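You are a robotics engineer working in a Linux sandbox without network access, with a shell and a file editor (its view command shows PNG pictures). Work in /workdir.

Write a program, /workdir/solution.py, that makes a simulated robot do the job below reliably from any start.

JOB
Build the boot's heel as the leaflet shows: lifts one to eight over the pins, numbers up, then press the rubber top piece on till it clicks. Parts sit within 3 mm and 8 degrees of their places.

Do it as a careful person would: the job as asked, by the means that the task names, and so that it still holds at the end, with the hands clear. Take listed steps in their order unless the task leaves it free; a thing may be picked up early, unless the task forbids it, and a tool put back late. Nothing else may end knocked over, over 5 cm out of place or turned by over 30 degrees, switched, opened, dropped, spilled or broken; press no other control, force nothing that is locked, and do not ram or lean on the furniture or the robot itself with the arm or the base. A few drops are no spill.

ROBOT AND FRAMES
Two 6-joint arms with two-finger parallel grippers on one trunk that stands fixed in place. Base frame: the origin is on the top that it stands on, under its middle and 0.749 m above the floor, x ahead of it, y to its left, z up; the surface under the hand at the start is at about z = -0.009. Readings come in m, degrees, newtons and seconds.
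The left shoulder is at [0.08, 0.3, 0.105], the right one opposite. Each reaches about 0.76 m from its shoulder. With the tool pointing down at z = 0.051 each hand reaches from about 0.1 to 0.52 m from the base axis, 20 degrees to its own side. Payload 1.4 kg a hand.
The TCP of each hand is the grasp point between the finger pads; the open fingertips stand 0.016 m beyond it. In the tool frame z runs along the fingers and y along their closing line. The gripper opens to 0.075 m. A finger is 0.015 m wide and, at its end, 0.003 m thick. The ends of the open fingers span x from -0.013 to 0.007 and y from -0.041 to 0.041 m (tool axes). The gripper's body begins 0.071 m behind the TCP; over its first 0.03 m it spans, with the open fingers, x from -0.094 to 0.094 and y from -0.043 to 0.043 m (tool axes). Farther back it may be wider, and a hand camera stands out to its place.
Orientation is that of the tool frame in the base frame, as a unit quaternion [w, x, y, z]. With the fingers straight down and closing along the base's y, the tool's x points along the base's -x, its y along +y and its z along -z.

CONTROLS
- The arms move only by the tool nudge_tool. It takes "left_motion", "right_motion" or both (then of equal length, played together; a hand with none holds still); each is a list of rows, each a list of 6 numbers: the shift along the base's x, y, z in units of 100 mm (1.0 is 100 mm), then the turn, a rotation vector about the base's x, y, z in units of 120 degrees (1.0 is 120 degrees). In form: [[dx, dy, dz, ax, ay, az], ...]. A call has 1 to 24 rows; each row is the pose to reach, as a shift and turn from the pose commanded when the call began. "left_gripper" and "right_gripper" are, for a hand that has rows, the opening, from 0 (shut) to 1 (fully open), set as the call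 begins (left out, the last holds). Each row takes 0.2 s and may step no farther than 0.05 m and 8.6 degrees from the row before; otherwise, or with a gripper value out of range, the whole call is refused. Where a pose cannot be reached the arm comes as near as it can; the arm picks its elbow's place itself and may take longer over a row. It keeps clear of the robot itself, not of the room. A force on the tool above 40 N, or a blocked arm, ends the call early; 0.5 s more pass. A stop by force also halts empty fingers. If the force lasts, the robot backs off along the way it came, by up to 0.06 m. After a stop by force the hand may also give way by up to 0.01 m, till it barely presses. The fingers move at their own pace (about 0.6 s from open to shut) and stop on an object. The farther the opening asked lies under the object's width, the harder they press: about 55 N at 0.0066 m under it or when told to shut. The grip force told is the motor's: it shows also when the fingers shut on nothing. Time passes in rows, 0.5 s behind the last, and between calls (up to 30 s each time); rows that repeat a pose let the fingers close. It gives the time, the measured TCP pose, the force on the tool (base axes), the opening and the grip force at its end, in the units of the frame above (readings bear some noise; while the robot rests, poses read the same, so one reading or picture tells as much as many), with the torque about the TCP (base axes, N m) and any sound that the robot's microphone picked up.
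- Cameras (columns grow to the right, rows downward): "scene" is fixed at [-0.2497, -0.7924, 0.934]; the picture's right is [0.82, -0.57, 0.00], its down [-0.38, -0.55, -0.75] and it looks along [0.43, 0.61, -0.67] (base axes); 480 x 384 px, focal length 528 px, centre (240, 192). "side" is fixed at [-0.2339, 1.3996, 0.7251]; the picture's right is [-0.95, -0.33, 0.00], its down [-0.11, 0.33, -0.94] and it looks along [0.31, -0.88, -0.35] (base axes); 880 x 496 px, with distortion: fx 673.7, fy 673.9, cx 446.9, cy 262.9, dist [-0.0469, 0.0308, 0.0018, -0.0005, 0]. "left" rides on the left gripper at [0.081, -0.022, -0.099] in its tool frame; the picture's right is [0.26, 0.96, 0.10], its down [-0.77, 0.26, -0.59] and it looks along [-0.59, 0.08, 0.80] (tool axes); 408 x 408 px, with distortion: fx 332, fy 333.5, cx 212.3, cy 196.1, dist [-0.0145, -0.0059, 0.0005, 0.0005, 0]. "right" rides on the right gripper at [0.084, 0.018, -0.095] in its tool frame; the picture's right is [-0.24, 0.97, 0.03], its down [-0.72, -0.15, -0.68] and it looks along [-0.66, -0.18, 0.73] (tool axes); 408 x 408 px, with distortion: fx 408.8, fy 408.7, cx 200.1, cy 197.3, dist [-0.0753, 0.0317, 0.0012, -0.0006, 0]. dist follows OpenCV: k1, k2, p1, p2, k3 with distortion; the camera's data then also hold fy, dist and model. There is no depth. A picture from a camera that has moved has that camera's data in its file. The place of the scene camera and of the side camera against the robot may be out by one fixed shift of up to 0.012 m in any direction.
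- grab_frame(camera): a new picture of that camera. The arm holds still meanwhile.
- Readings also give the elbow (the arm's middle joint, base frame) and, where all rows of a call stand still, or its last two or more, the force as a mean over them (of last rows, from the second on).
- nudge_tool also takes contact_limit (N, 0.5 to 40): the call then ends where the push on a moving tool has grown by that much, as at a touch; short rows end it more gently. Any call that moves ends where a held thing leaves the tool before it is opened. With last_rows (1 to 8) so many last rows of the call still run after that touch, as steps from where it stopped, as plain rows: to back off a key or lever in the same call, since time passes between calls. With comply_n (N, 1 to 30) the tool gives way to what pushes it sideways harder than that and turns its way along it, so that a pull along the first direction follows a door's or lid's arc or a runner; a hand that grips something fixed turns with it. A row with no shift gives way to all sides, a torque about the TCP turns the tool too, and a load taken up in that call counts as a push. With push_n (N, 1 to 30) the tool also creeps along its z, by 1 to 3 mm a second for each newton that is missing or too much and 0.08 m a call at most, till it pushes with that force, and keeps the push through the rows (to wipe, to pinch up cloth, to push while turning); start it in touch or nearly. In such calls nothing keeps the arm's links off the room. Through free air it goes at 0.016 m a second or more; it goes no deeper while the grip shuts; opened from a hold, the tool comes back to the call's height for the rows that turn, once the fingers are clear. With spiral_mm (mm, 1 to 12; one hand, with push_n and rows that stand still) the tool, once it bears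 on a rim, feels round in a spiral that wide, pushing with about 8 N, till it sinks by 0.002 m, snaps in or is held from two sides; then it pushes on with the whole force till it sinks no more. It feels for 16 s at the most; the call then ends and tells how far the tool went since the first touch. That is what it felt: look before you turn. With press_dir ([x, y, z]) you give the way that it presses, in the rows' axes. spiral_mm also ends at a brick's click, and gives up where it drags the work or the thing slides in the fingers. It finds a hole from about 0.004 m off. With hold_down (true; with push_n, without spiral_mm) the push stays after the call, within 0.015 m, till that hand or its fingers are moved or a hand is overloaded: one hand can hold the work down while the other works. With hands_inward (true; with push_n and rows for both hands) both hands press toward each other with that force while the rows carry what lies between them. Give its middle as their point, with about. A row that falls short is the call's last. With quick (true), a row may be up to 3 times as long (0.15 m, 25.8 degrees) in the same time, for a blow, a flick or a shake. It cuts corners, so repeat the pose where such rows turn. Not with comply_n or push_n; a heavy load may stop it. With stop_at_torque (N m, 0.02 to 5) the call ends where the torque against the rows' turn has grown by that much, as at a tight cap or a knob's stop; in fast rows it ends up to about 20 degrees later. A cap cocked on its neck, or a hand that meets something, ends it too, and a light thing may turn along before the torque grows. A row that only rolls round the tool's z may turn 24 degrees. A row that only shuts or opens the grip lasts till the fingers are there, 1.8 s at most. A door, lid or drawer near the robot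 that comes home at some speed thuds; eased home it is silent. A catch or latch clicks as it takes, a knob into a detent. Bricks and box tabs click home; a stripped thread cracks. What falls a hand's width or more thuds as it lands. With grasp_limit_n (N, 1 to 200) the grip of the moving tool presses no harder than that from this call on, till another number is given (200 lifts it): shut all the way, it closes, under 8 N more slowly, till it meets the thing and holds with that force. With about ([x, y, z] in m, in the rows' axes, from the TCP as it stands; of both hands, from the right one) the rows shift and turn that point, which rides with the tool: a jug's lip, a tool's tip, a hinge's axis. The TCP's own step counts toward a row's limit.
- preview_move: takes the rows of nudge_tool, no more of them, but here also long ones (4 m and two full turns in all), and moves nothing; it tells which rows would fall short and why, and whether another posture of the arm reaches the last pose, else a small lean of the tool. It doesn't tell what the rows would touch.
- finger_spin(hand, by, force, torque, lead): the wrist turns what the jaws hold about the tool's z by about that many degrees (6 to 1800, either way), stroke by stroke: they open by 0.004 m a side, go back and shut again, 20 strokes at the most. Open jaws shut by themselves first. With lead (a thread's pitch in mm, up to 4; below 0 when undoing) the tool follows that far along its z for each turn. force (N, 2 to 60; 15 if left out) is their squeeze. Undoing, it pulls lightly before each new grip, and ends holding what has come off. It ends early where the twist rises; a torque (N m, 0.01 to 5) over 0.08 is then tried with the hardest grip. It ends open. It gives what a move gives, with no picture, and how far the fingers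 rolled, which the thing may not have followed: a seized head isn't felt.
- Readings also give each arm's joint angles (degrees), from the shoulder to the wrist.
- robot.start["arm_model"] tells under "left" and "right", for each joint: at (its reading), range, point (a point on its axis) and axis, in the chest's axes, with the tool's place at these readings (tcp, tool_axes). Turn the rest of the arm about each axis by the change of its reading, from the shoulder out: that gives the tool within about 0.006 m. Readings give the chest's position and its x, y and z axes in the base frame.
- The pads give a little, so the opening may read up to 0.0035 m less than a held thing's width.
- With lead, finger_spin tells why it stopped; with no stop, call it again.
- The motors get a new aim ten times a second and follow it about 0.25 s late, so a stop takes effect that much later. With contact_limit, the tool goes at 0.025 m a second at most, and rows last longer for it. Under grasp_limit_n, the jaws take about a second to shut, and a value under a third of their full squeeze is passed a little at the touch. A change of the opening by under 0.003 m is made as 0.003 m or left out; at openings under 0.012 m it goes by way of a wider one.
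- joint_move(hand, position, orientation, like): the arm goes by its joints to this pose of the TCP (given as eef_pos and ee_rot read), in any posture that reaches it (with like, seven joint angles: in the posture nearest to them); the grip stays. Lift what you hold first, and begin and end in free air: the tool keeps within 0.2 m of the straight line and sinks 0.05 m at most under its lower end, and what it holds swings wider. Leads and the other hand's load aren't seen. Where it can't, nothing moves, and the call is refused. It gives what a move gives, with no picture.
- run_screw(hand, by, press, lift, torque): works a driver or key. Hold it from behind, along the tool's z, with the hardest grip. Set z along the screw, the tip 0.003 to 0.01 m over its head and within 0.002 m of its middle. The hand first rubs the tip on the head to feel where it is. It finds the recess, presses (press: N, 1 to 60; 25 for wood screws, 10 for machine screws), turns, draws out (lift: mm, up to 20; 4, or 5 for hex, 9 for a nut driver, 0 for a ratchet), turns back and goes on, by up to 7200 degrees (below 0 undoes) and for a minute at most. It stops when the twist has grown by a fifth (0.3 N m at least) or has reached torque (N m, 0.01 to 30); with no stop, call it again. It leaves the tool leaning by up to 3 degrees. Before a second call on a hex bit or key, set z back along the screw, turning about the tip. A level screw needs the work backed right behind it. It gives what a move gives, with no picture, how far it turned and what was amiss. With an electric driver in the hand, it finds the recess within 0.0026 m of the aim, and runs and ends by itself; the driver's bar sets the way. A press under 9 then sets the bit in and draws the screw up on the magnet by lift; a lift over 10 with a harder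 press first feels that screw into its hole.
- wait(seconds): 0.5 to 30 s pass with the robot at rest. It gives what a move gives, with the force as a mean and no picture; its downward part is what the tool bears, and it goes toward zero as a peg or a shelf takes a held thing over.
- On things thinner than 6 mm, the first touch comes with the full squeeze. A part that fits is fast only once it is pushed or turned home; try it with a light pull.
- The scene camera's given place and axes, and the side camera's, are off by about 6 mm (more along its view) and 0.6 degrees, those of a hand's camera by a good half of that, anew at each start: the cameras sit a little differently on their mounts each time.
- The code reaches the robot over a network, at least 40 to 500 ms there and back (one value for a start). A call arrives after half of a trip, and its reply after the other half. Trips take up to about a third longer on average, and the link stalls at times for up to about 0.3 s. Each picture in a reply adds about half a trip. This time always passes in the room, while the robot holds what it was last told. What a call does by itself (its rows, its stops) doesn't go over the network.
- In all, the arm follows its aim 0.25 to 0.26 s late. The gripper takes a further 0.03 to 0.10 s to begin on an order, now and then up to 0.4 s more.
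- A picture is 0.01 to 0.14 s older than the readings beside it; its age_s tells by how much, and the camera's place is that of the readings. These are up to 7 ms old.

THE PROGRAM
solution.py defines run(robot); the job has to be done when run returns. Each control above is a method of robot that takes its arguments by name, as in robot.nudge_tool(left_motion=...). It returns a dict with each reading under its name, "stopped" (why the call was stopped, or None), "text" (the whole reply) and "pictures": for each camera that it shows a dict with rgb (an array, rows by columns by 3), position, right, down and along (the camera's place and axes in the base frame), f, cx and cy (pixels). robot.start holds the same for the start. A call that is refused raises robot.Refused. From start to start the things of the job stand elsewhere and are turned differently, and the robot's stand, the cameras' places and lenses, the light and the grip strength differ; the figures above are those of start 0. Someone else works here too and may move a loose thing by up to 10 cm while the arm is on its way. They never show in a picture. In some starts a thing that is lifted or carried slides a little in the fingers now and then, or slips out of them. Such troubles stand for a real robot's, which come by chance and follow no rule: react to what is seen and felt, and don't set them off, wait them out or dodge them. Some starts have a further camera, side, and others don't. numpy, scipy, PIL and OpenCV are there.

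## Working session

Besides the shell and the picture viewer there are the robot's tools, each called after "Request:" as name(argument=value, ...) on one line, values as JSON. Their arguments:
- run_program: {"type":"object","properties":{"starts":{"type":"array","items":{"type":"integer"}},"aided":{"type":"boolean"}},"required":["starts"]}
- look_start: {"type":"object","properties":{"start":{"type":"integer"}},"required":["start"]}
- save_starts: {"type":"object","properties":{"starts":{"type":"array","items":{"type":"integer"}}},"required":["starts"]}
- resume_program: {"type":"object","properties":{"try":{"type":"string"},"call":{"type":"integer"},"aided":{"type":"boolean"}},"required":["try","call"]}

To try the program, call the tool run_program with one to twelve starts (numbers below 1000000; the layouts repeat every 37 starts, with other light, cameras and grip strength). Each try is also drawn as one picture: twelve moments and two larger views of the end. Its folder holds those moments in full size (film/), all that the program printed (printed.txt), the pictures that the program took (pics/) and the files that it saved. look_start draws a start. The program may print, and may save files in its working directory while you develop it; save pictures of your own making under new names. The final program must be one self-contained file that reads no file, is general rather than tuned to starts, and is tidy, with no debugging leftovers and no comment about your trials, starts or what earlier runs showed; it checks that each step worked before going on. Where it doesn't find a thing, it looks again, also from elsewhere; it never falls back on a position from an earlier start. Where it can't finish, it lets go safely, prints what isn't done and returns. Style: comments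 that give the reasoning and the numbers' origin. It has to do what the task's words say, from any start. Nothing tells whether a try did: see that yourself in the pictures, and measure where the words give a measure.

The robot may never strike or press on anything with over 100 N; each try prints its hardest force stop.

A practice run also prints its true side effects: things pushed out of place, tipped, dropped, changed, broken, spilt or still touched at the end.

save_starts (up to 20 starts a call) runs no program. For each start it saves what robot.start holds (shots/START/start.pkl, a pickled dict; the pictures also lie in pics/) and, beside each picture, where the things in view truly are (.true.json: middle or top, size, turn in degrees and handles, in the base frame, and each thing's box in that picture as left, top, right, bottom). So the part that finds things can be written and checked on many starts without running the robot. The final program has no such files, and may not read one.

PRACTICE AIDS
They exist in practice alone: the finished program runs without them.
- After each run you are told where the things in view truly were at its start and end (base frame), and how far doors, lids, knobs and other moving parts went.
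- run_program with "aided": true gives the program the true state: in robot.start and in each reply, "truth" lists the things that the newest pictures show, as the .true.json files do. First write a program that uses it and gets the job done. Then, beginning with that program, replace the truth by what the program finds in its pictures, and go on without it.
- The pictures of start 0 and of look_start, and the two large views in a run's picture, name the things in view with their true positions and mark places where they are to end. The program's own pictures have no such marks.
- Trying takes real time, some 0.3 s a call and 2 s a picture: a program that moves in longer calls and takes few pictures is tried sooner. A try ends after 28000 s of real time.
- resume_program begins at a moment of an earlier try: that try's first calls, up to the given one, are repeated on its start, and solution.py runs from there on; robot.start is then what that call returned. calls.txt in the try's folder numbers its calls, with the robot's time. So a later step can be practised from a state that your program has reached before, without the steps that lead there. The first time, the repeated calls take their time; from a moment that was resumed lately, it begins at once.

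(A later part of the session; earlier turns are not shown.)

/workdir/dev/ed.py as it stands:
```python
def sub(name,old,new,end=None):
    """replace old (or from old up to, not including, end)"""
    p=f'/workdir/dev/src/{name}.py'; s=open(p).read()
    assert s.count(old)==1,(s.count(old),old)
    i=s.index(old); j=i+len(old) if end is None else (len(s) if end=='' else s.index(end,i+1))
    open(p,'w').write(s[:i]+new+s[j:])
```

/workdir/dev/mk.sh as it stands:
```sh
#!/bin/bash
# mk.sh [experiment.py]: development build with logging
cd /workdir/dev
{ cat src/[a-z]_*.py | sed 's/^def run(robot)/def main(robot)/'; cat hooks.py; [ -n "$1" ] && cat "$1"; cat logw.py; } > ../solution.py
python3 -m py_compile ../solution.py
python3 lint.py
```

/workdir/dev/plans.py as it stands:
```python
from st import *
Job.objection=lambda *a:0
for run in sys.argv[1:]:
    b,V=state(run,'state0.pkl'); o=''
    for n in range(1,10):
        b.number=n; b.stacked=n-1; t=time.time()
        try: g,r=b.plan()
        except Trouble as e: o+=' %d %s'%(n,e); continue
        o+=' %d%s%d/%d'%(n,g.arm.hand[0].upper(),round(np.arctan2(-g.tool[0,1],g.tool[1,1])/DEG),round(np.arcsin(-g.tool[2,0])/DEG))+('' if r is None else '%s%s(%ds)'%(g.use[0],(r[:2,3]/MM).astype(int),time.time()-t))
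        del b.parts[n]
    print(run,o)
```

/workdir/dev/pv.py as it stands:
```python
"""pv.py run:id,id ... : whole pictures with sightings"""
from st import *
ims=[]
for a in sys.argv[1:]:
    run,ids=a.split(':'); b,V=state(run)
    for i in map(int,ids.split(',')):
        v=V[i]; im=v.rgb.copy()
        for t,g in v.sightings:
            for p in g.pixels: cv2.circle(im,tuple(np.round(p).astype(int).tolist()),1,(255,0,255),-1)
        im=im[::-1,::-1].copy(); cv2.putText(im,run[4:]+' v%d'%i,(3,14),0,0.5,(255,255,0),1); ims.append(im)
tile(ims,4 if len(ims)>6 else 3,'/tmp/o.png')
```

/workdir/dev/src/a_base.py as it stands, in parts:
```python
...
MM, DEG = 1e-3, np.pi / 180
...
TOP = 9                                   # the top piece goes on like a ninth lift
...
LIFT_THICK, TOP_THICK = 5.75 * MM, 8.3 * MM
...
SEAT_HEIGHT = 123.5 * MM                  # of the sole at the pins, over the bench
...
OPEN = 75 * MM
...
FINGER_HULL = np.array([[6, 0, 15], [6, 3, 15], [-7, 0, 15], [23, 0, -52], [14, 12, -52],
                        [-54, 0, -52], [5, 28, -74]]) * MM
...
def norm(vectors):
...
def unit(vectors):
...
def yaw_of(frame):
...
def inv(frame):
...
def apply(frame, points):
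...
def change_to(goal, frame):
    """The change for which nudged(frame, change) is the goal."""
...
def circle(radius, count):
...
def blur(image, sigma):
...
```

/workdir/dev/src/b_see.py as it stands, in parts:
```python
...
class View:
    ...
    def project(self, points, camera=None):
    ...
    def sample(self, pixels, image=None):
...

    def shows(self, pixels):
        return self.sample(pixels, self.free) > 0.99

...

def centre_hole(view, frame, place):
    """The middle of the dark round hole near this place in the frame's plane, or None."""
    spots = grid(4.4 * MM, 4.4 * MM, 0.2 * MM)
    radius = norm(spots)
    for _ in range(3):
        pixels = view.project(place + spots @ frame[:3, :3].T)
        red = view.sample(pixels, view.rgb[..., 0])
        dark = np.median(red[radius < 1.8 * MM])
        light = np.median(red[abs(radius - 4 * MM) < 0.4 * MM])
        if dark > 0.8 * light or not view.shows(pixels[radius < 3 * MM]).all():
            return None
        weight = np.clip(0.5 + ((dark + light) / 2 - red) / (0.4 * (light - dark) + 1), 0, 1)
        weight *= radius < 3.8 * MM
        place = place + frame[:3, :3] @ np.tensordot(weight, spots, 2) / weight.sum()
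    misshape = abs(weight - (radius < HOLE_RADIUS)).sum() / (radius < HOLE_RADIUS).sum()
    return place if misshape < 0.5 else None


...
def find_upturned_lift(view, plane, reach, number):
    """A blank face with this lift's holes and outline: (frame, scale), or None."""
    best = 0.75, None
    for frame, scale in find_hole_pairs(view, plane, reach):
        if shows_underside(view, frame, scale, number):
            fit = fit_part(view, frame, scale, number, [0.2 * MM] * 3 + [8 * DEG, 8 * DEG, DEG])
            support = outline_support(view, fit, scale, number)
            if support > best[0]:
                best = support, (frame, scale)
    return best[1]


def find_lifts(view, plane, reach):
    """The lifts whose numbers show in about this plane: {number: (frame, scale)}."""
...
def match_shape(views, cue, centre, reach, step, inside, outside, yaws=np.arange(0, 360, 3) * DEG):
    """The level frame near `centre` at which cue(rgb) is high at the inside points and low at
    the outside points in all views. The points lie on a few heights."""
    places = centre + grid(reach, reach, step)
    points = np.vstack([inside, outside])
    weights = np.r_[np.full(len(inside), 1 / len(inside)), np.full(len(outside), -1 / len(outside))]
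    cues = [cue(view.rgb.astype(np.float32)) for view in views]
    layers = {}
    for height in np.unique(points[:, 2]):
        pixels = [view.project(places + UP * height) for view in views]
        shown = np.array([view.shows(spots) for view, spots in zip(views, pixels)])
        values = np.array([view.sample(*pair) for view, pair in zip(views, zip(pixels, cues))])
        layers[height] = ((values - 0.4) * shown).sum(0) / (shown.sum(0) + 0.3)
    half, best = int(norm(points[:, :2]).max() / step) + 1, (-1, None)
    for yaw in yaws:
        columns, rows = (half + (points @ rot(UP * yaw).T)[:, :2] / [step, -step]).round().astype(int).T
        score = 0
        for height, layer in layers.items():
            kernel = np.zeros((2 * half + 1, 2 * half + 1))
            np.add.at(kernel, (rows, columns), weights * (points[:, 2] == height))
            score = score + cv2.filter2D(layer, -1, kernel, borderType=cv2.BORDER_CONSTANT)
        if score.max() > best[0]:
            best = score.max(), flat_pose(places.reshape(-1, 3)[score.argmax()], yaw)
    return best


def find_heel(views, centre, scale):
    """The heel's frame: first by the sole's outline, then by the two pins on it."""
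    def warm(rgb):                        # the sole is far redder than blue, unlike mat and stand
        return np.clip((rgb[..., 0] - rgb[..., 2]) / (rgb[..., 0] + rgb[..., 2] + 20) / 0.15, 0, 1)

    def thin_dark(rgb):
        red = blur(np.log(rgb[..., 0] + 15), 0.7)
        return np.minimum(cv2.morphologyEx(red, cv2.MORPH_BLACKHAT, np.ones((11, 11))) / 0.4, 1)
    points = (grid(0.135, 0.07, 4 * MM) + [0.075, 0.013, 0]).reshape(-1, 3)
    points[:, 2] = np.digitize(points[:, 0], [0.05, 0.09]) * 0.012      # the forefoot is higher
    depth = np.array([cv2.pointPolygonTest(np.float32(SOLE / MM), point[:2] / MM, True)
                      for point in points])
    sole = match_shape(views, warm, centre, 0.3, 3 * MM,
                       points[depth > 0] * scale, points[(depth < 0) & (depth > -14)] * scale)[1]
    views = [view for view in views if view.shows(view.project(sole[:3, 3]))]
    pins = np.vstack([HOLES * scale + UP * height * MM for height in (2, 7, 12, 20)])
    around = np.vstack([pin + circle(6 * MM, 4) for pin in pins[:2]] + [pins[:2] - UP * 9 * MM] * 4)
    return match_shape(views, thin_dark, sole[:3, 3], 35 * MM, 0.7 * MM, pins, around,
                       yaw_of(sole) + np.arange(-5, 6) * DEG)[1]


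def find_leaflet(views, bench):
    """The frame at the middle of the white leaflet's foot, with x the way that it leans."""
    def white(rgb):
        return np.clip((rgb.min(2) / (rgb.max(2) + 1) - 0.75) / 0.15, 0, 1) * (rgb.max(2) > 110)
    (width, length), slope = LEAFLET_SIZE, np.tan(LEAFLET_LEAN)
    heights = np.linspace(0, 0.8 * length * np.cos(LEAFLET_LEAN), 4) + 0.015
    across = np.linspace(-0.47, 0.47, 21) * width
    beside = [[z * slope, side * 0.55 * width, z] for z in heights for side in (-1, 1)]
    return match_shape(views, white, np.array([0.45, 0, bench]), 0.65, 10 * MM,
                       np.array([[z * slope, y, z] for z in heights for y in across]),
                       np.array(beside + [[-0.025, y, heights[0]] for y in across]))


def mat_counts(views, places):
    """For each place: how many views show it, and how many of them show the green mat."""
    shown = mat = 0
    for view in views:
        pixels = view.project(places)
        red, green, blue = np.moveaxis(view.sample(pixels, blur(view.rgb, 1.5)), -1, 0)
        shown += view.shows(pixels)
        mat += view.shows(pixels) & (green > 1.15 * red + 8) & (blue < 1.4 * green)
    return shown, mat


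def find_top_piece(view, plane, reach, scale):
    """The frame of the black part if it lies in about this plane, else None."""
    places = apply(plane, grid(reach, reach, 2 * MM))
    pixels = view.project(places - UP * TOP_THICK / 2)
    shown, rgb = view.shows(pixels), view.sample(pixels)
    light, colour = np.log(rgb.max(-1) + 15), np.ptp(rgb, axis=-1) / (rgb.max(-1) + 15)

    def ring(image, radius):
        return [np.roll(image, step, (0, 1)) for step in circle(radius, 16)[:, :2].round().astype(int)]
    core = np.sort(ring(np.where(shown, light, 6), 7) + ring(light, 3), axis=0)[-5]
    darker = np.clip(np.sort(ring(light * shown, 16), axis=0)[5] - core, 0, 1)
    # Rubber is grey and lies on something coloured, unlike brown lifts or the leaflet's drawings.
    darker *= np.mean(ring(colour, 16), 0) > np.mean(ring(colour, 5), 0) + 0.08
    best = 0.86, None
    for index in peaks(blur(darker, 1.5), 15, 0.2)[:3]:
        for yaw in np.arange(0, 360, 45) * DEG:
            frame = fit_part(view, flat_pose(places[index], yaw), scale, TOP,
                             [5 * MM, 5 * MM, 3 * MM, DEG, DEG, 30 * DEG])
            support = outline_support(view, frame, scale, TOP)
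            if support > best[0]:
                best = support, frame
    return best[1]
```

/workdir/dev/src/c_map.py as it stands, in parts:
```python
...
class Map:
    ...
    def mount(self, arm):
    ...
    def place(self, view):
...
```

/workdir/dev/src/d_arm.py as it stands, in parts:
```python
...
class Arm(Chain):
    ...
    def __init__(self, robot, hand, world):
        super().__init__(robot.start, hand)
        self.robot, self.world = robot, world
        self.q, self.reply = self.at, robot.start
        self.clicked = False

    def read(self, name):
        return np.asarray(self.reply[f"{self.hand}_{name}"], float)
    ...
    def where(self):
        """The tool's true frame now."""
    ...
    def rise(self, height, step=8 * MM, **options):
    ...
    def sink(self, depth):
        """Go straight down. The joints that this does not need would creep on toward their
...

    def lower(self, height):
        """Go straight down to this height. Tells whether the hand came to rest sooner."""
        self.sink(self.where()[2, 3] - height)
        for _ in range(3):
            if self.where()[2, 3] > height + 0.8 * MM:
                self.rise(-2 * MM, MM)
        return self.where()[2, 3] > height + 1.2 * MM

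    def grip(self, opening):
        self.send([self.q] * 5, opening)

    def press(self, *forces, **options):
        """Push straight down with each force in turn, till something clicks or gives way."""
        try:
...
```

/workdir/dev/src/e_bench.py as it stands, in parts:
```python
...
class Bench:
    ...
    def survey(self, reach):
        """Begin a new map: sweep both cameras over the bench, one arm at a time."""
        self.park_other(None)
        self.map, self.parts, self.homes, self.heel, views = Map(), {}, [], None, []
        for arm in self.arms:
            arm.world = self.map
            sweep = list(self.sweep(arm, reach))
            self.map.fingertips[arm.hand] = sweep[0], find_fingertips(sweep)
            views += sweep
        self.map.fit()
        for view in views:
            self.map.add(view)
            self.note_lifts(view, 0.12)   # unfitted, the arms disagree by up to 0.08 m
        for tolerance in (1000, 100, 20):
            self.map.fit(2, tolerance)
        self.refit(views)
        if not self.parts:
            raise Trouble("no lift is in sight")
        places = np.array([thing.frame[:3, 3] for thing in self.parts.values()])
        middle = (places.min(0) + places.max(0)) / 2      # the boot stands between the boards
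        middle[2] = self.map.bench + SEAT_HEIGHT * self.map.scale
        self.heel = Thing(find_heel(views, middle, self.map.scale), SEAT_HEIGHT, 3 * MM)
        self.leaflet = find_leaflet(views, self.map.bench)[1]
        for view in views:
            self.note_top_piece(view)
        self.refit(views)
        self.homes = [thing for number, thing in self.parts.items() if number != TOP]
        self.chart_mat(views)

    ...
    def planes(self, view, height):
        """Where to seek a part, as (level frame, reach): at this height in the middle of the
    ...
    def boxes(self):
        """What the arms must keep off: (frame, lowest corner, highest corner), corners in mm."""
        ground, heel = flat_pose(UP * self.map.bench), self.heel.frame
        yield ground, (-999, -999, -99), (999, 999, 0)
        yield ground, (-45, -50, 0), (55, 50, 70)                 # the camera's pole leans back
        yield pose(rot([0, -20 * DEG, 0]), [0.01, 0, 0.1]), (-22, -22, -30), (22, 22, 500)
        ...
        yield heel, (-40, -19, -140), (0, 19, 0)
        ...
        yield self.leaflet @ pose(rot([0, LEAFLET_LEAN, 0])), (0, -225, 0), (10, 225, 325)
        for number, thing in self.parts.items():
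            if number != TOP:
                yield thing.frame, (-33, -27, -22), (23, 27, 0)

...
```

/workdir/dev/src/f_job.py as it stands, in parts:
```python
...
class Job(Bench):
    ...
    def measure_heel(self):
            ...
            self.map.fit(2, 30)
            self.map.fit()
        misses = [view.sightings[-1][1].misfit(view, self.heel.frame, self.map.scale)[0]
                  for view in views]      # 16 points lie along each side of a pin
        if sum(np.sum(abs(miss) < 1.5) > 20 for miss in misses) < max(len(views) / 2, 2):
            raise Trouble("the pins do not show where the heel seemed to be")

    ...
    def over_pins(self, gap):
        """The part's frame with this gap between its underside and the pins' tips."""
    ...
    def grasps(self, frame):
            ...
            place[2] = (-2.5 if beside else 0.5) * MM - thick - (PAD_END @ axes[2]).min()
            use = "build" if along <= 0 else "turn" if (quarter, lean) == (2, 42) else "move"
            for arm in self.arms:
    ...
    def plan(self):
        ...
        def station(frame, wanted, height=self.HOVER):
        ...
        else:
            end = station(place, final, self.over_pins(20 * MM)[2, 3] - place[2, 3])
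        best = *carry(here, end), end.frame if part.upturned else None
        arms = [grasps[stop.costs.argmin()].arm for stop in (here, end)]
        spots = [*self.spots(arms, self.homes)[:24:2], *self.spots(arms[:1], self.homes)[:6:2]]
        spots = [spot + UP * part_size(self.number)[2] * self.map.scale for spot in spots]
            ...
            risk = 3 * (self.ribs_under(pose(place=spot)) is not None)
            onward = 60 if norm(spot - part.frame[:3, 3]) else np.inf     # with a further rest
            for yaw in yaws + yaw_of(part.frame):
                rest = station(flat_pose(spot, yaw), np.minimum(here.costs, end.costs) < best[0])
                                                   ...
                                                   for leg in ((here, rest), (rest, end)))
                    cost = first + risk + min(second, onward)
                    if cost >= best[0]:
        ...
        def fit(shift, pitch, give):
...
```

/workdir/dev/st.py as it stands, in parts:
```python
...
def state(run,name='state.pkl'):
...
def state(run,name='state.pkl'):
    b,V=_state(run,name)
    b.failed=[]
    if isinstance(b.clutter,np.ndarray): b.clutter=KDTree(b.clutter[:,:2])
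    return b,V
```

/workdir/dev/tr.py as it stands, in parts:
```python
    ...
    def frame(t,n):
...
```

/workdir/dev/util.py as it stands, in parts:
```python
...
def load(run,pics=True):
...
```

```bash
cd /workdir/dev && export OMP_NUM_THREADS=1; grep -n "^9" -B2 -A3 ../runs/030_start126/trace.txt | cut -c1-150; head -1 ../runs/030_start126/trace.txt; python3 calls.py 030_start126 160 162 | cut -c1-200; rm -f /tmp/o.png; python3 pv.py 030_start126:0,1,12,13,157,159,160,161,162,222,223,224
```

```text
93-  v110 home True
94-  search -> v159
95:9 left -90 -36 move at [245 453   6] tilt 1  REST [252 339  25] t 1065 cpu 106
96-  !! send stopped in row 1 (left hand): the force on the tool passed its limit at 40 N (the readings are from after the stop) (after v161)
97:9 left 180 -36 build at [242 456   7] tilt 1  REST [250 341  25] t 1111 cpu 115
98-  !! take it is no longer where it was (after v162)
99-  search -> v224
100-  !! plan no arm can bring it to the heel (after v224)
  pins [61, 62, 29, 34, 66, 63] parts [1, 2, 3, 4, 5, 6, 7, 8] scale 1.002
659 l 5 [266. 442.  64.] w 58 [-1. -1.  1.] [ -3 -12 143  43 124 -94]
660 l 9 [262. 444.  32.] w 58 [ 0. -3.  2.] [ -4  -7 148  33 125 -95]
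661 l 9 [264. 445.  38.] w 58 [ 0. -2.  2.] [ -4  -9 147  34 125 -95]
662 l 9 [264. 444.  37.] w 58 [ 1. -1.  2.] [ -3  -8 147  34 126 -94]
--view
664 l 12 [264. 445.  23.] w 57 [-6. -2. 16.] [ -3  -5 149  30 126 -94]
665 l 3 [264. 445.  23.] w 57 [-6. -2. 18.] [ -3  -5 149  30 126 -94]
666 l 3 [264. 445.  22.] w 57 [-7. -3. 20.] [ -3  -5 149  30 126 -94]
667 l 3 [264. 444.  22.] w 57 [-8. -2. 23.] [ -3  -4 149  30 126 -94]
668 l 5 [268. 452.  32.] w 18 [ 0. -1. -0.] [ -3  -4 149  29 130 -94] stops so far: 1, the hardest at 40 N stopped in row 1 (left hand): the force on the tool passed its limit at 40 N (the readings ar
669 l 5 [268. 451.  30.] w 75 [-1.  0.  1.] [ -3  -4 149  29 129 -94] stops so far: 1, the hardest at 40 N
670 l 6 [267. 451.  71.] w 75 [ 0. -1. -4.] [ -3 -10 143  42 129 -94] stops so far: 1, the hardest at 40 N
671 l 0 [268. 451.  71.] w 75 [ 2. -0.  0.] [ -3 -10 143  42 129 -94] stops so far: 1, the hardest at 40 N
672 l 5 [268. 451.  71.] w 53 [ 1. -0.  0.] [ -3 -10 143  42 129 -94] stops so far: 1, the hardest at 40 N
673 preview_move every row is in reach
674 l 5 [268. 451.  71.] w 53 [-0. -1.  1.] [ -3 -10 143  42 129 -94] stops so far: 1, the hardest at 40 N
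675 preview_move every row is in reach
676 l 5 [268. 451.  71.] w 53 [ 1. -0. -0.] [ -3 -10 143  42 129 -94] stops so far: 1, the hardest at 40 N
677 preview_move every row is in reach
678 l 5 [268. 451.  71.] w 53 [ 0. -0.  0.] [ -3 -10 143  42 129 -94] stops so far: 1, the hardest at 40 N
679 preview_move every row is in reach
680 l 5 [268. 451.  71.] w 53 [ 1. -0.  0.] [ -3 -10 143  42 129 -94] stops so far: 1, the hardest at 40 N
681 preview_move every row is in reach
682 preview_move every row is in reach
683 l 24 [162. 400. 133.] w 75 [-0. -1. -3.] [-36 -10 115  85 100   8] stops so far: 1, the hardest at 40 N
684 l 24 [244. 470.  77.] w 75 [2. 5. 1.] [-70 -22 144  44  62 110] stops so far: 1, the hardest at 40 N
685 l 2 [249. 463.  72.] w 75 [1. 2. 1.] [-71 -23 149  38  57 111] stops so far: 1, the hardest at 40 N
```

View /tmp/o.png

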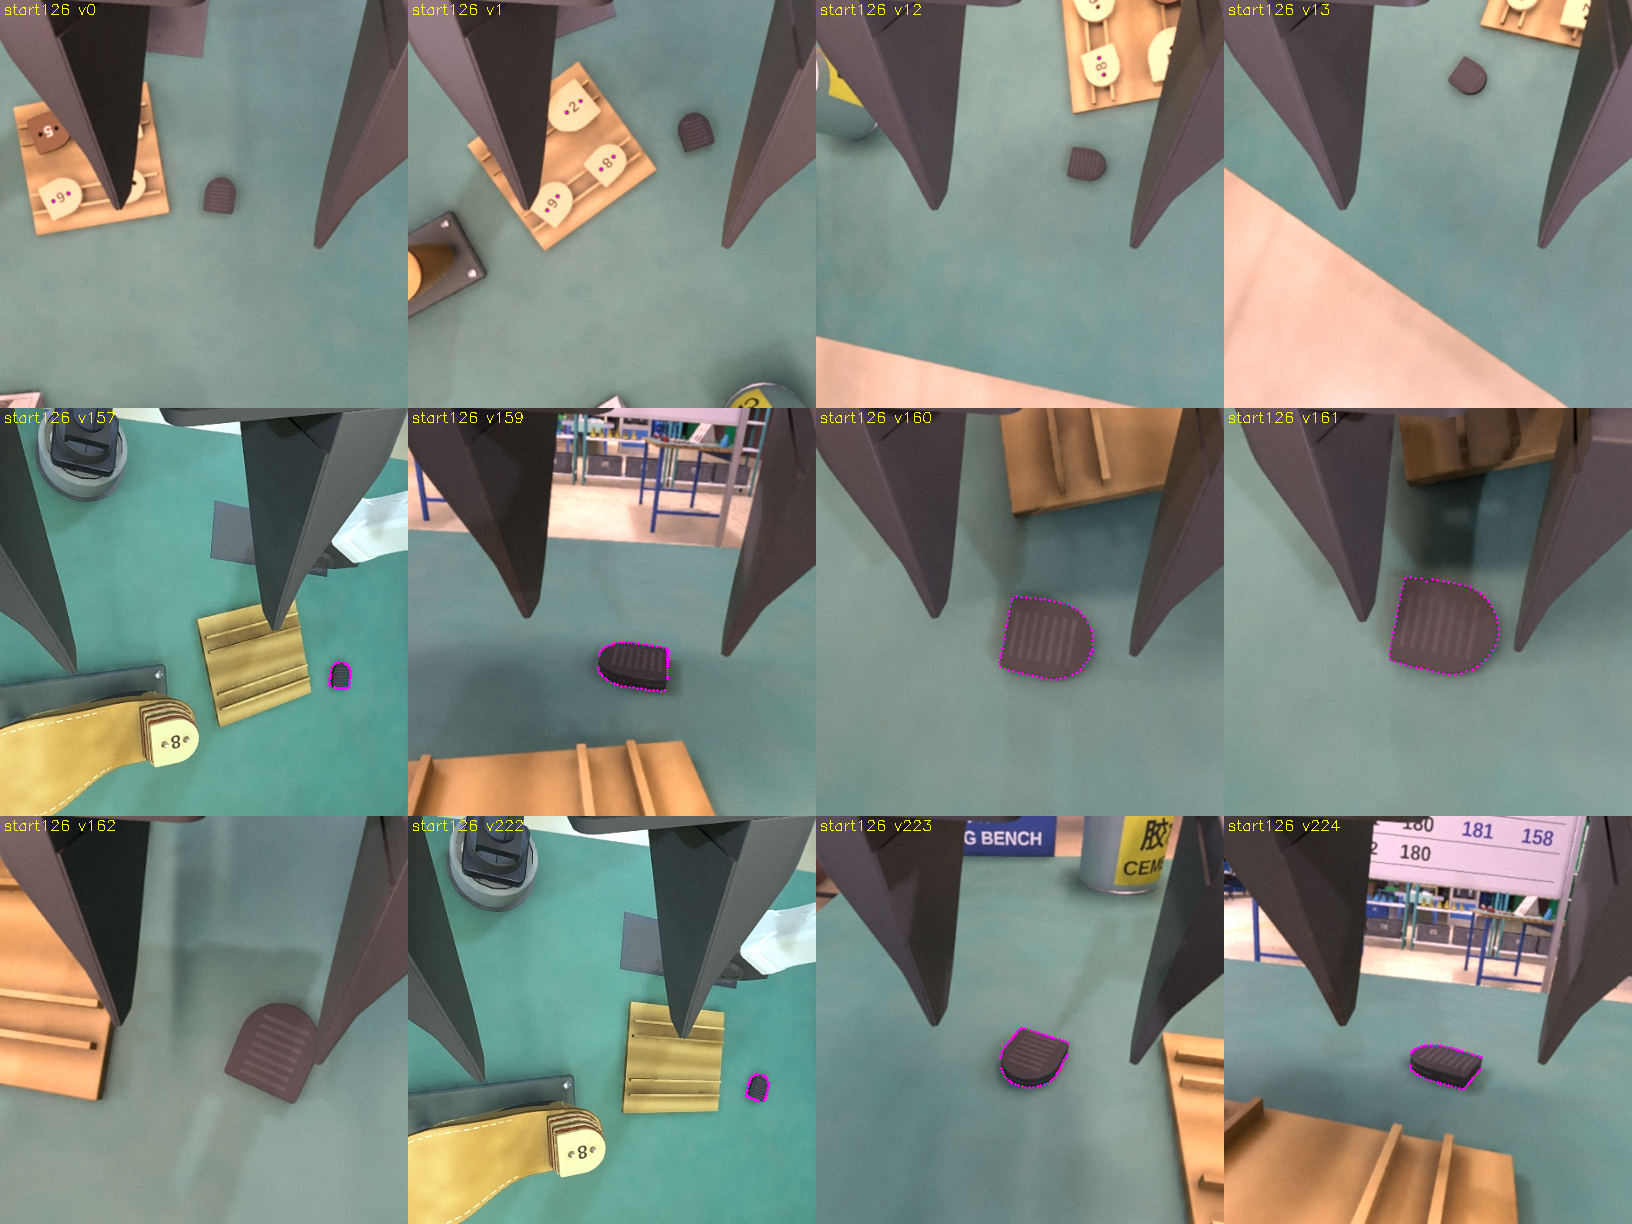

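```bash
cd /workdir/dev && export OMP_NUM_THREADS=1; cat > wb.py <<'E'
from st import *
runs=sorted(glob.glob('/workdir/runs/030_*')+glob.glob('/workdir/runs/029_*')+glob.glob('/workdir/runs/024_start1[789]')+glob.glob('/workdir/runs/021_start1'))
lg=lambda c:(100*np.log(c[...,[0,2]]/c[...,[1]]))
R=[]
for run in runs:
    b,V=state(run,'state0.pkl'); o=run.split('/')[-1][9:]
    for arm in b.arms:
        S=[v for v in V[:28] if v.arm.hand==arm.hand]; m=b.map.mount(arm)
        pts=np.array([[x,s*37.5,z] for s in(-1,1) for z in range(-40,5,4) for x in np.linspace(-0.5*(15-z),0.2*(15-z),5)])*MM
        F=np.array([v.sample(v.project(pts,m)) for v in S]).reshape(-1,3); F=F[F.min(1)>0]
        fc=np.median(lg(F+1),0)
        P=np.vstack([blur(v.rgb,1.5)[::6,::6][v.free[::6,::6]>0] for v in S]); C=lg(P+1)
        mat=np.median(C[C[:,0]<np.percentile(C[:,0],50)],0)
        T=[]
        if 9 in b.parts:
            for v in S:
                px=v.project(apply(b.parts[9].frame,circle(0.01,8)))
                if v.shows(px).all(): T.append(v.sample(px).mean(0))
        o+=' | f%s L%d mat%s top%s'%(fc.round().astype(int),np.median(F),(mat-fc).round().astype(int),(np.median(lg(np.array(T)+1),0)-fc).round().astype(int) if T else '')
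    print(o)
E
python3 wb.py
```

```text
1 | f[-7 -1] L57 mat[-46 -23] top[11  8] | f[ 1 -6] L58 mat[-51 -25] top[ 6 10]
17 | f[-11  -7] L66 mat[-26  -5] top[5 8] | f[ 2 -2] L62 mat[-26  -4] top[ 5 10]
18 | f[-5 -3] L52 mat[-43 -16] top[5 7] | f[-8  4] L55 mat[-43 -18] top[6 9]
19 | f[-12  -7] L50 mat[-27 -13] top[8 7] | f[-12   0] L51 mat[-33 -13] top
14 | f[ 2 -4] L49 mat[-35 -14] top[2 8] | f[ -7 -10] L60 mat[-35 -18] top
20 | f[  1 -11] L52 mat[-48 -16] top[7 9] | f[ 8 -1] L49 mat[-50 -12] top[4 9]
24 | f[-4 -8] L64 mat[-33  -7] top[8 6] | f[ 6 -6] L54 mat[-32  -6] top[6 6]
32 | f[-2 -2] L55 mat[-36  -5] top[9 5] | f[-2 -2] L53 mat[-42  -7] top[ 5 11]
5 | f[-16   2] L50 mat[-27 -16] top[7 8] | f[-1 -1] L58 mat[-31 -15] top[ 2 10]
7 | f[ -9 -10] L61 mat[-32   2] top[9 9] | f[-4 -5] L59 mat[-26  -2] top
113 | f[-20   2] L57 mat[-29  -3] top[8 7] | f[-9 -9] L54 mat[-28  -3] top[2 8]
115 | f[-8 -2] L56 mat[-50 -27] top[8 7] | f[ 6 -4] L64 mat[-44 -25] top[ 5 10]
117 | f[-11  -7] L61 mat[-38  -6] top[9 6] | f[5 5] L60 mat[-44 -10] top[ 5 10]
118 | f[ 6 -5] L59 mat[-24   4] top[6 8] | f[ 1 -3] L65 mat[-27   1] top
119 | f[-3 -6] L55 mat[-46 -13] top[ 3 11] | f[-6 -7] L73 mat[-39 -15] top
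121 | f[-11  -4] L52 mat[-42 -26] top[10  6] | f[-2 -1] L52 mat[-40 -27] top[5 8]
122 | f[0 5] L51 mat[-42  -4] top[3 9] | f[-8 18] L60 mat[-37  -2] top
123 | f[-6 -4] L60 mat[-40  -5] top[ 6 11] | f[9 2] L71 mat[-31  -6] top
124 | f[-10  -6] L49 mat[-46 -30] top[10 11] | f[-8 -8] L46 mat[-47 -33] top
126 | f[15 -5] L72 mat[-30   1] top | f[-17  -5] L64 mat[-31  -4] top
127 | f[ -6 -16] L59 mat[-37 -12] top[10  8] | f[-5 -5] L60 mat[-39 -12] top[4 9]
133 | f[-7  0] L54 mat[-28  -5] top[10  8] | f[ 4 -3] L48 mat[-25  -6] top
```

```bash
cd /workdir/dev && export OMP_NUM_THREADS=1; python3 - <<'E'
from ed import sub
sub('b_see','''    def shows(self, pixels):''','''    def colours(self):
        """The picture without the camera's colour cast."""
        return np.minimum(self.rgb * self.arm.gains, 255)

    def shows(self, pixels):''')
sub('b_see','''def centre_hole(''','''def colour_gains(views, mount):
    """The factors that undo a camera's colour cast. The fingers are grey, but for the 7 percent
    of green that the mat throws on them."""
    points = (np.linspace(FINGER_HULL[:3], FINGER_HULL[3:6], 9) + [0, OPEN / 2, 0]).mean(1)[2:-1]
    pixels = views[0].project(np.vstack([points, points * [1, -1, 1]]), mount)
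    greys = np.vstack([view.sample(pixels) for view in views])
    cast = np.median(unit(greys[greys.min(1) > 0]), axis=0) / [1, 1.07, 1]
    return np.float32(cast.max() / cast)


def centre_hole(''')
sub('b_see','cue(view.rgb.astype(np.float32))','cue(view.colours())')
sub('b_see','blur(view.rgb, 1.5))','blur(view.colours(), 1.5))')
sub('b_see','view.shows(pixels), view.sample(pixels)\n','view.shows(pixels), view.sample(pixels, view.colours())\n')
sub('d_arm','''        self.clicked = False

''','''        self.clicked = False              # whether the top piece has snapped home under this hand
        self.gains = np.ones(3, np.float32)               # the camera's white balance

''')
sub('e_bench','''            views += sweep
        self.map.fit()
''','''            self.map.fit()
            arm.gains = colour_gains(sweep, self.map.mount(arm))
            views += sweep
''')
sub('e_bench','''        for number, thing in self.parts.items():
            if number != TOP:
                yield thing.frame''','''        for home in self.homes:                                   # the boards, up to their ribs
            yield home.frame, (-45, -40, -22), (45, 40, -7)
        for number, thing in self.parts.items():
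            if number != TOP:
                yield thing.frame''')
sub('d_arm','''    def lower(self, height):''','''    def lower(self, height):
        """Go straight down to this height. If the hand meets something sooner, ease off, so
        that the fingers can slide, and tell so."""
        self.sink(self.where()[2, 3] - height)
        for _ in range(3):
            if self.where()[2, 3] > height + 0.8 * MM:
                self.rise(-2 * MM, MM)
        short = self.where()[2, 3] - height
        if short > 1.2 * MM:
            self.rise(short + 4 * MM)
        return short > 1.2 * MM

''','''    def grip(''')
sub('f_job','''            use = "build" if along <= 0 else''','''            use = "build" if along < MM else''')
sub('f_job','''            onward = 60 if norm(spot - part.frame[:3, 3]) else np.inf     # with a further rest
''','''            further = 40 if norm(spot - part.frame[:3, 3]) else np.inf    # for yet another rest
''')
sub('f_job','min(second, onward)','min(second, further + (own + end.costs).min())')
sub('f_job','''            end = station(place, final, self.over_pins(20 * MM)[2, 3] - place[2, 3])
''','''            end = station(place, final, self.over_pins(20 * MM)[2, 3] - place[2, 3])
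            # Beyond 30 degrees of lean the camera sees the part too nearly edge on to aim well.
            end.costs[:] += [30 * max(-grasp.tool[2, 0] - 0.5, 0) for grasp in grasps]
''')
E
cat clut.py; python3 - <<'E'
s=open('/workdir/dev/st.py').read()
s=s.replace("    b.failed=[]\n","    b.failed=[]\n    for a in b.arms: a.gains=colour_gains([v for v in V[:28] if v.arm.hand==a.hand],b.map.mount(a))\n")
open('/workdir/dev/st.py','w').write(s)
E
python3 plans.py 030_start122 030_start123 030_start118 030_start119 030_start117
```

```text
from st import *
ims=[]
for run in sys.argv[1:]:
    b,V=state(run,'state0.pkl' if os.path.exists('../runs/'+run+'/state0.pkl') else 'state.pkl'); V=V[:14]+V[14:28]; b.chart_mat(V)
    places=grid(0.5,0.8,0.005)+[0.4,0,b.map.bench]
    st=[]
    for v in V:
        px=v.project(places); c=v.sample(px); c[~v.shows(px)]=np.nan; st.append(c)
    import warnings; warnings.simplefilter('ignore')
    im=np.nan_to_num(np.nanmedian(st,0)).astype(np.uint8).copy()
    P=lambda p:(int((p[0]+0.1)/0.005),int((0.8-p[1])/0.005))
    for p in b.bare_spots: cv2.circle(im,P(p),2,(255,255,255),-1)
    for p in b.clutter.data: cv2.circle(im,P(p),0,(255,0,0),-1)
    T=truth(int(run.split('start')[1]))[1]
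    for n in ('sealed cement tin','sneaker'):
        if n in T: cv2.ellipse(im,P(T[n]['centre']),(int(T[n]['size'][0]*100),int(T[n]['size'][1]*100)),-T[n]['yaw'],0,360,(255,255,0),1)
    cv2.putText(im,run[9:],(2,12),0,0.4,(255,255,0),1); ims.append(im)
tile(ims,6,'/tmp/o.png')
030_start122  1R0/-6b[200   0](5s) 2L0/0b[200 600](3s) 3L180/0b[200 600](5s) 4R0/6b[200   0](3s) 5L180/0b[365 396](4s) 6R0/0b[200   0](5s) 7L90/18 8L0/0b[365 396](4s) 9L0/12b[341 473](2s)
030_start123  1L90/24 2L90/18 3L0/0b[160 600](4s) 4R0/-6b[200  40](5s) 5L90/18 6L90/12 7L0/0b[200 600](4s) 8L90/30 9L0/0b[364 433](4s)
030_start118  1L90/18 2R0/30b[ 174 -129](13s) 3R-90/12b[ 261 -168](9s) 4L90/12 5L90/18 6R0/42b[299 -89](5s) 7L90/18 8L90/18 9L90/18
030_start119  1R0/-12b[200  40](5s) 2R180/30b[200  40](2s) 3L90/18 4L0/-6b[280 520](4s) 5R180/-6b[200  40](5s) 6L180/-30 7L90/12 8L180/-30 9L90/18
030_start117  1L0/24 2R90/-12b[200   0](4s) 3L0/24 4R180/36 5L180/30b[386 226](3s) 6R-90/-30 7R180/24 8L0/18 9R180/24
```

```bash
cd /workdir/dev && export OMP_NUM_THREADS=1; cat > wb2.py <<'E'
from st import *
for run in sys.argv[1:]:
    b,V=state(run,'state0.pkl'); V=V[:28]; s=int(run.split('start')[1]); M=b.map
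    old=sum(any(t is b.parts.get(9) for t,_ in v.sightings) for v in V); homes,b.homes=b.homes,[]
    F=[f[:3,3] for v in V for pl,re_ in b.planes(v,TOP_THICK) for f in [find_top_piece(v,pl,re_,M.scale)] if f is not None]
    pl=np.array([t.frame[:3,3] for t in homes]); mid=(pl.min(0)+pl.max(0))/2; mid[2]=M.bench+SEAT_HEIGHT*M.scale
    h=change_to(find_heel(V,mid,M.scale),b.heel.frame); l=change_to(find_leaflet(V,M.bench)[1],b.leaflet)
    print(s,'top',old,len(F),'spread',round(np.ptp(F,axis=0).max()/MM) if F else '','heel',round(norm(h[:2])/MM),round(h[5]/DEG),'leaflet',round(norm(l[:2])/MM),round(l[5]/DEG),[a.gains.round(2) for a in b.arms],flush=True)
E
(python3 wb2.py 030_start{126,113,122,123,124,127} > /tmp/a.txt &  python3 wb2.py 030_start{118,133,119} 029_start{14,20,5} > /tmp/b.txt; wait); cat /tmp/a.txt /tmp/b.txt; rm -f /tmp/o.png; python3 clut.py 030_start{126,113,122,123,124,127,118,133,119} 029_start{14,20,5}
```

```text
126 top 0 5 spread 2 heel 1 3 leaflet 251 3 [array([1.  , 1.26, 1.22], dtype=float32), array([1.16, 1.04, 1.  ], dtype=float32)]
113 top 6 6 spread 1 heel 1 0 leaflet 14 3 [array([1.26, 1.1 , 1.  ], dtype=float32), array([1.03, 1.  , 1.02], dtype=float32)]
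122 top 3 3 spread 1 heel 1 1 leaflet 587 96 [array([1.08, 1.15, 1.  ], dtype=float32), array([1.33, 1.31, 1.  ], dtype=float32)]
123 top 4 4 spread 2 heel 1 0 leaflet 0 0 [array([1.06, 1.07, 1.  ], dtype=float32), array([1.  , 1.17, 1.05], dtype=float32)]
124 top 4 4 spread 1 heel 2 0 leaflet 0 0 [array([1.06, 1.05, 1.  ], dtype=float32), array([1.02, 1.01, 1.  ], dtype=float32)]
127 top 6 6 spread 1 heel 1 -1 leaflet 0 0 [array([1.  , 1.04, 1.11], dtype=float32), array([1.03, 1.04, 1.  ], dtype=float32)]
118 top 2 4 spread 2 heel 2 -2 leaflet 14 6 [array([1.  , 1.13, 1.1 ], dtype=float32), array([1.  , 1.09, 1.02], dtype=float32)]
133 top 4 4 spread 1 heel 1 -3 leaflet 10 0 [array([1.09, 1.1 , 1.  ], dtype=float32), array([1.  , 1.12, 1.06], dtype=float32)]
119 top 3 3 spread 0 heel 3 1 leaflet 0 0 [array([1.  , 1.04, 1.02], dtype=float32), array([1.01, 1.02, 1.  ], dtype=float32)]
14 top 3 3 spread 1 heel 1 -2 leaflet 0 0 [array([1.  , 1.09, 1.05], dtype=float32), array([1.02, 1.  , 1.01], dtype=float32)]
20 top 9 9 spread 1 heel 1 2 leaflet 10 0 [array([1.  , 1.1 , 1.13], dtype=float32), array([1.  , 1.16, 1.08], dtype=float32)]
5 top 6 6 spread 1 heel 1 0 leaflet 10 0 [array([1.19, 1.09, 1.  ], dtype=float32), array([1.04, 1.08, 1.  ], dtype=float32)]
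```

View /tmp/o.png

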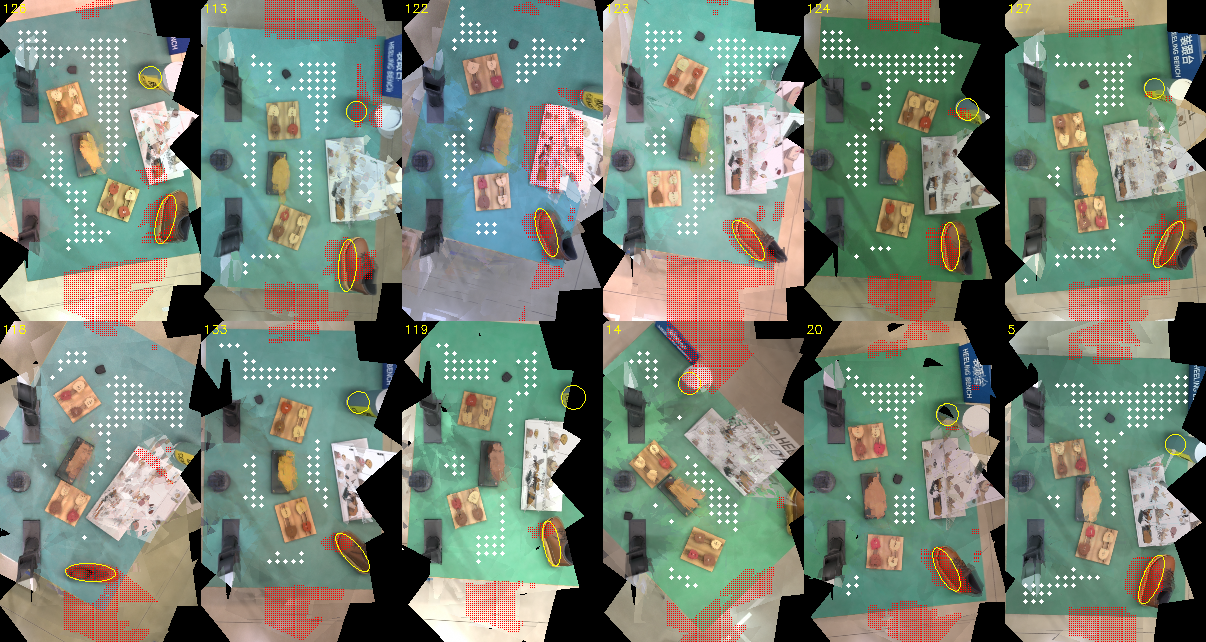

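```bash
cd /workdir/dev && export OMP_NUM_THREADS=1; cat > lf2.py <<'E'
from st import *
for run in sys.argv[1:]:
    b,V=state(run,'state0.pkl'); V=V[:28]; s=int(run.split('start')[1]); M=b.map; T=None
    for f in glob.glob(f'/workdir/shots/{s%37}/pics/*.true.json'):
        for t in json.load(open(f))['things']:
            if 'leaflet' in t['name']: T=t
    sc,L=find_leaflet(V,M.bench); rel=inv(b.heel.frame)@L
    print(s,'%.2f'%sc,(rel[:2,3]/MM).round(),round(yaw_of(rel)/DEG),T and ((apply(inv(L),T['centre'])[:2]/MM).round(),round(T['yaw']+90-yaw_of(L)/DEG)),flush=True)
E
(python3 lf2.py 030_start{126,113,122,123,124,127,115,117,121} > /tmp/a.txt &  python3 lf2.py 030_start{118,133,119} 029_start{14,20,5,24,32,7} > /tmp/b.txt; wait); cat /tmp/a.txt /tmp/b.txt
```

```text
126 0.53 [ 83. 267.] 96 (array([109.,  -7.]), -1)
113 0.68 [ 87. 248.] 97 (array([104.,  -9.]), 0)
122 0.62 [ 62. 218.] 93 None
123 0.70 [102. 167.] 99 (array([102.,  -2.]), 1)
124 0.52 [110. 157.] 96 (array([104., -22.]), 0)
127 0.72 [ 29. 135.] 93 (array([ 99., -13.]), 1)
115 0.57 [ 96. 273.] 105 (array([95., -1.]), -4)
117 0.41 [114. 260.] 89 (array([112.,  43.]), 0)
121 0.65 [ 89. 197.] 91 (array([104.,  23.]), -3)
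118 0.65 [120. 200.] 87 (array([110.,  47.]), -3)
133 0.52 [107. 266.] 100 (array([116.,  -8.]), 0)
119 0.52 [ 88. 157.] 91 (array([118.,  22.]), 0)
14 0.74 [ 79. 233.] 91 (array([89., -1.]), -1)
20 0.64 [ 26. 265.] 90 (array([91.,  3.]), -1)
5 0.52 [120. 231.] 99 (array([102.,  -1.]), -1)
24 0.78 [ 65. 248.] 97 (array([ 89., -10.]), -1)
32 0.71 [100. 171.] 109 (array([106.,   3.]), 1)
7 0.66 [ 83. 202.] 87 (array([110.,  11.]), -3)
```

```bash
cd /workdir/dev && export OMP_NUM_THREADS=1; python3 - <<'E'
from ed import sub
sub('b_see','''def find_leaflet(views, bench):
    """The frame at the middle of the white leaflet's foot, with x the way that it leans."""
''','''def find_leaflet(views, heel, bench):
    """The frame at the middle of the white leaflet's foot, with x the way that it leans. It
    stands behind the boot and faces it, which tells it from a light floor."""
''')
sub('b_see','''    return match_shape(views, white, np.array([0.45, 0, bench]), 0.65, 10 * MM,''','''    away = heel[:3, 1] * np.sign(heel[0, 1])
    return match_shape(views, white, np.r_[heel[:2, 3], bench] + 0.25 * away, 0.5, 10 * MM,
                       np.array([[z * slope, y, z] for z in heights for y in across]),
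                       np.array(beside + [[-0.025, y, heights[0]] for y in across]),
                       np.arctan2(away[1], away[0]) + np.arange(-45, 46, 3) * DEG)[1]


''','''def mat_counts''')
sub('e_bench','find_leaflet(views, self.map.bench)[1]','find_leaflet(views, self.heel.frame, self.map.bench)')
sub('b_see','''    return best


def find_heel''','''    return best[1]


def find_heel''')
s=open('src/b_see.py').read()
s=s.replace("np.arange(-45, 46, 3) * DEG)[1]","np.arange(-45, 46, 3) * DEG)").replace("np.arange(-5, 6) * DEG)[1]","np.arange(-5, 6) * DEG)").replace("(depth > -14)] * scale)[1]","(depth > -14)] * scale)")
open('src/b_see.py','w').write(s)
E
grep -n "match_shape" -A3 src/b_see.py | grep "\[1\]$"; sed -i 's/sc,L=find_leaflet(V,M.bench)/sc,L=0,find_leaflet(V,b.heel.frame,M.bench)/' lf2.py; sed -i 's/find_leaflet(V,M.bench)\[1\]/find_leaflet(V,b.heel.frame,M.bench)/' wb2.py; python3 lf2.py 030_start{126,122} 029_start14; python3 wb2.py 030_start113; ./mk.sh
```

```text
126 0.00 [ 74. 268.] 96 (array([107., -17.]), -1)
122 0.00 [ 71. 218.] 93 None
14 0.00 [ 78. 230.] 90 (array([91., -1.]), 0)
113 top 6 6 spread 1 heel 1 0 leaflet 24 5 [array([1.26, 1.1 , 1.  ], dtype=float32), array([1.03, 1.  , 1.02], dtype=float32)]
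```

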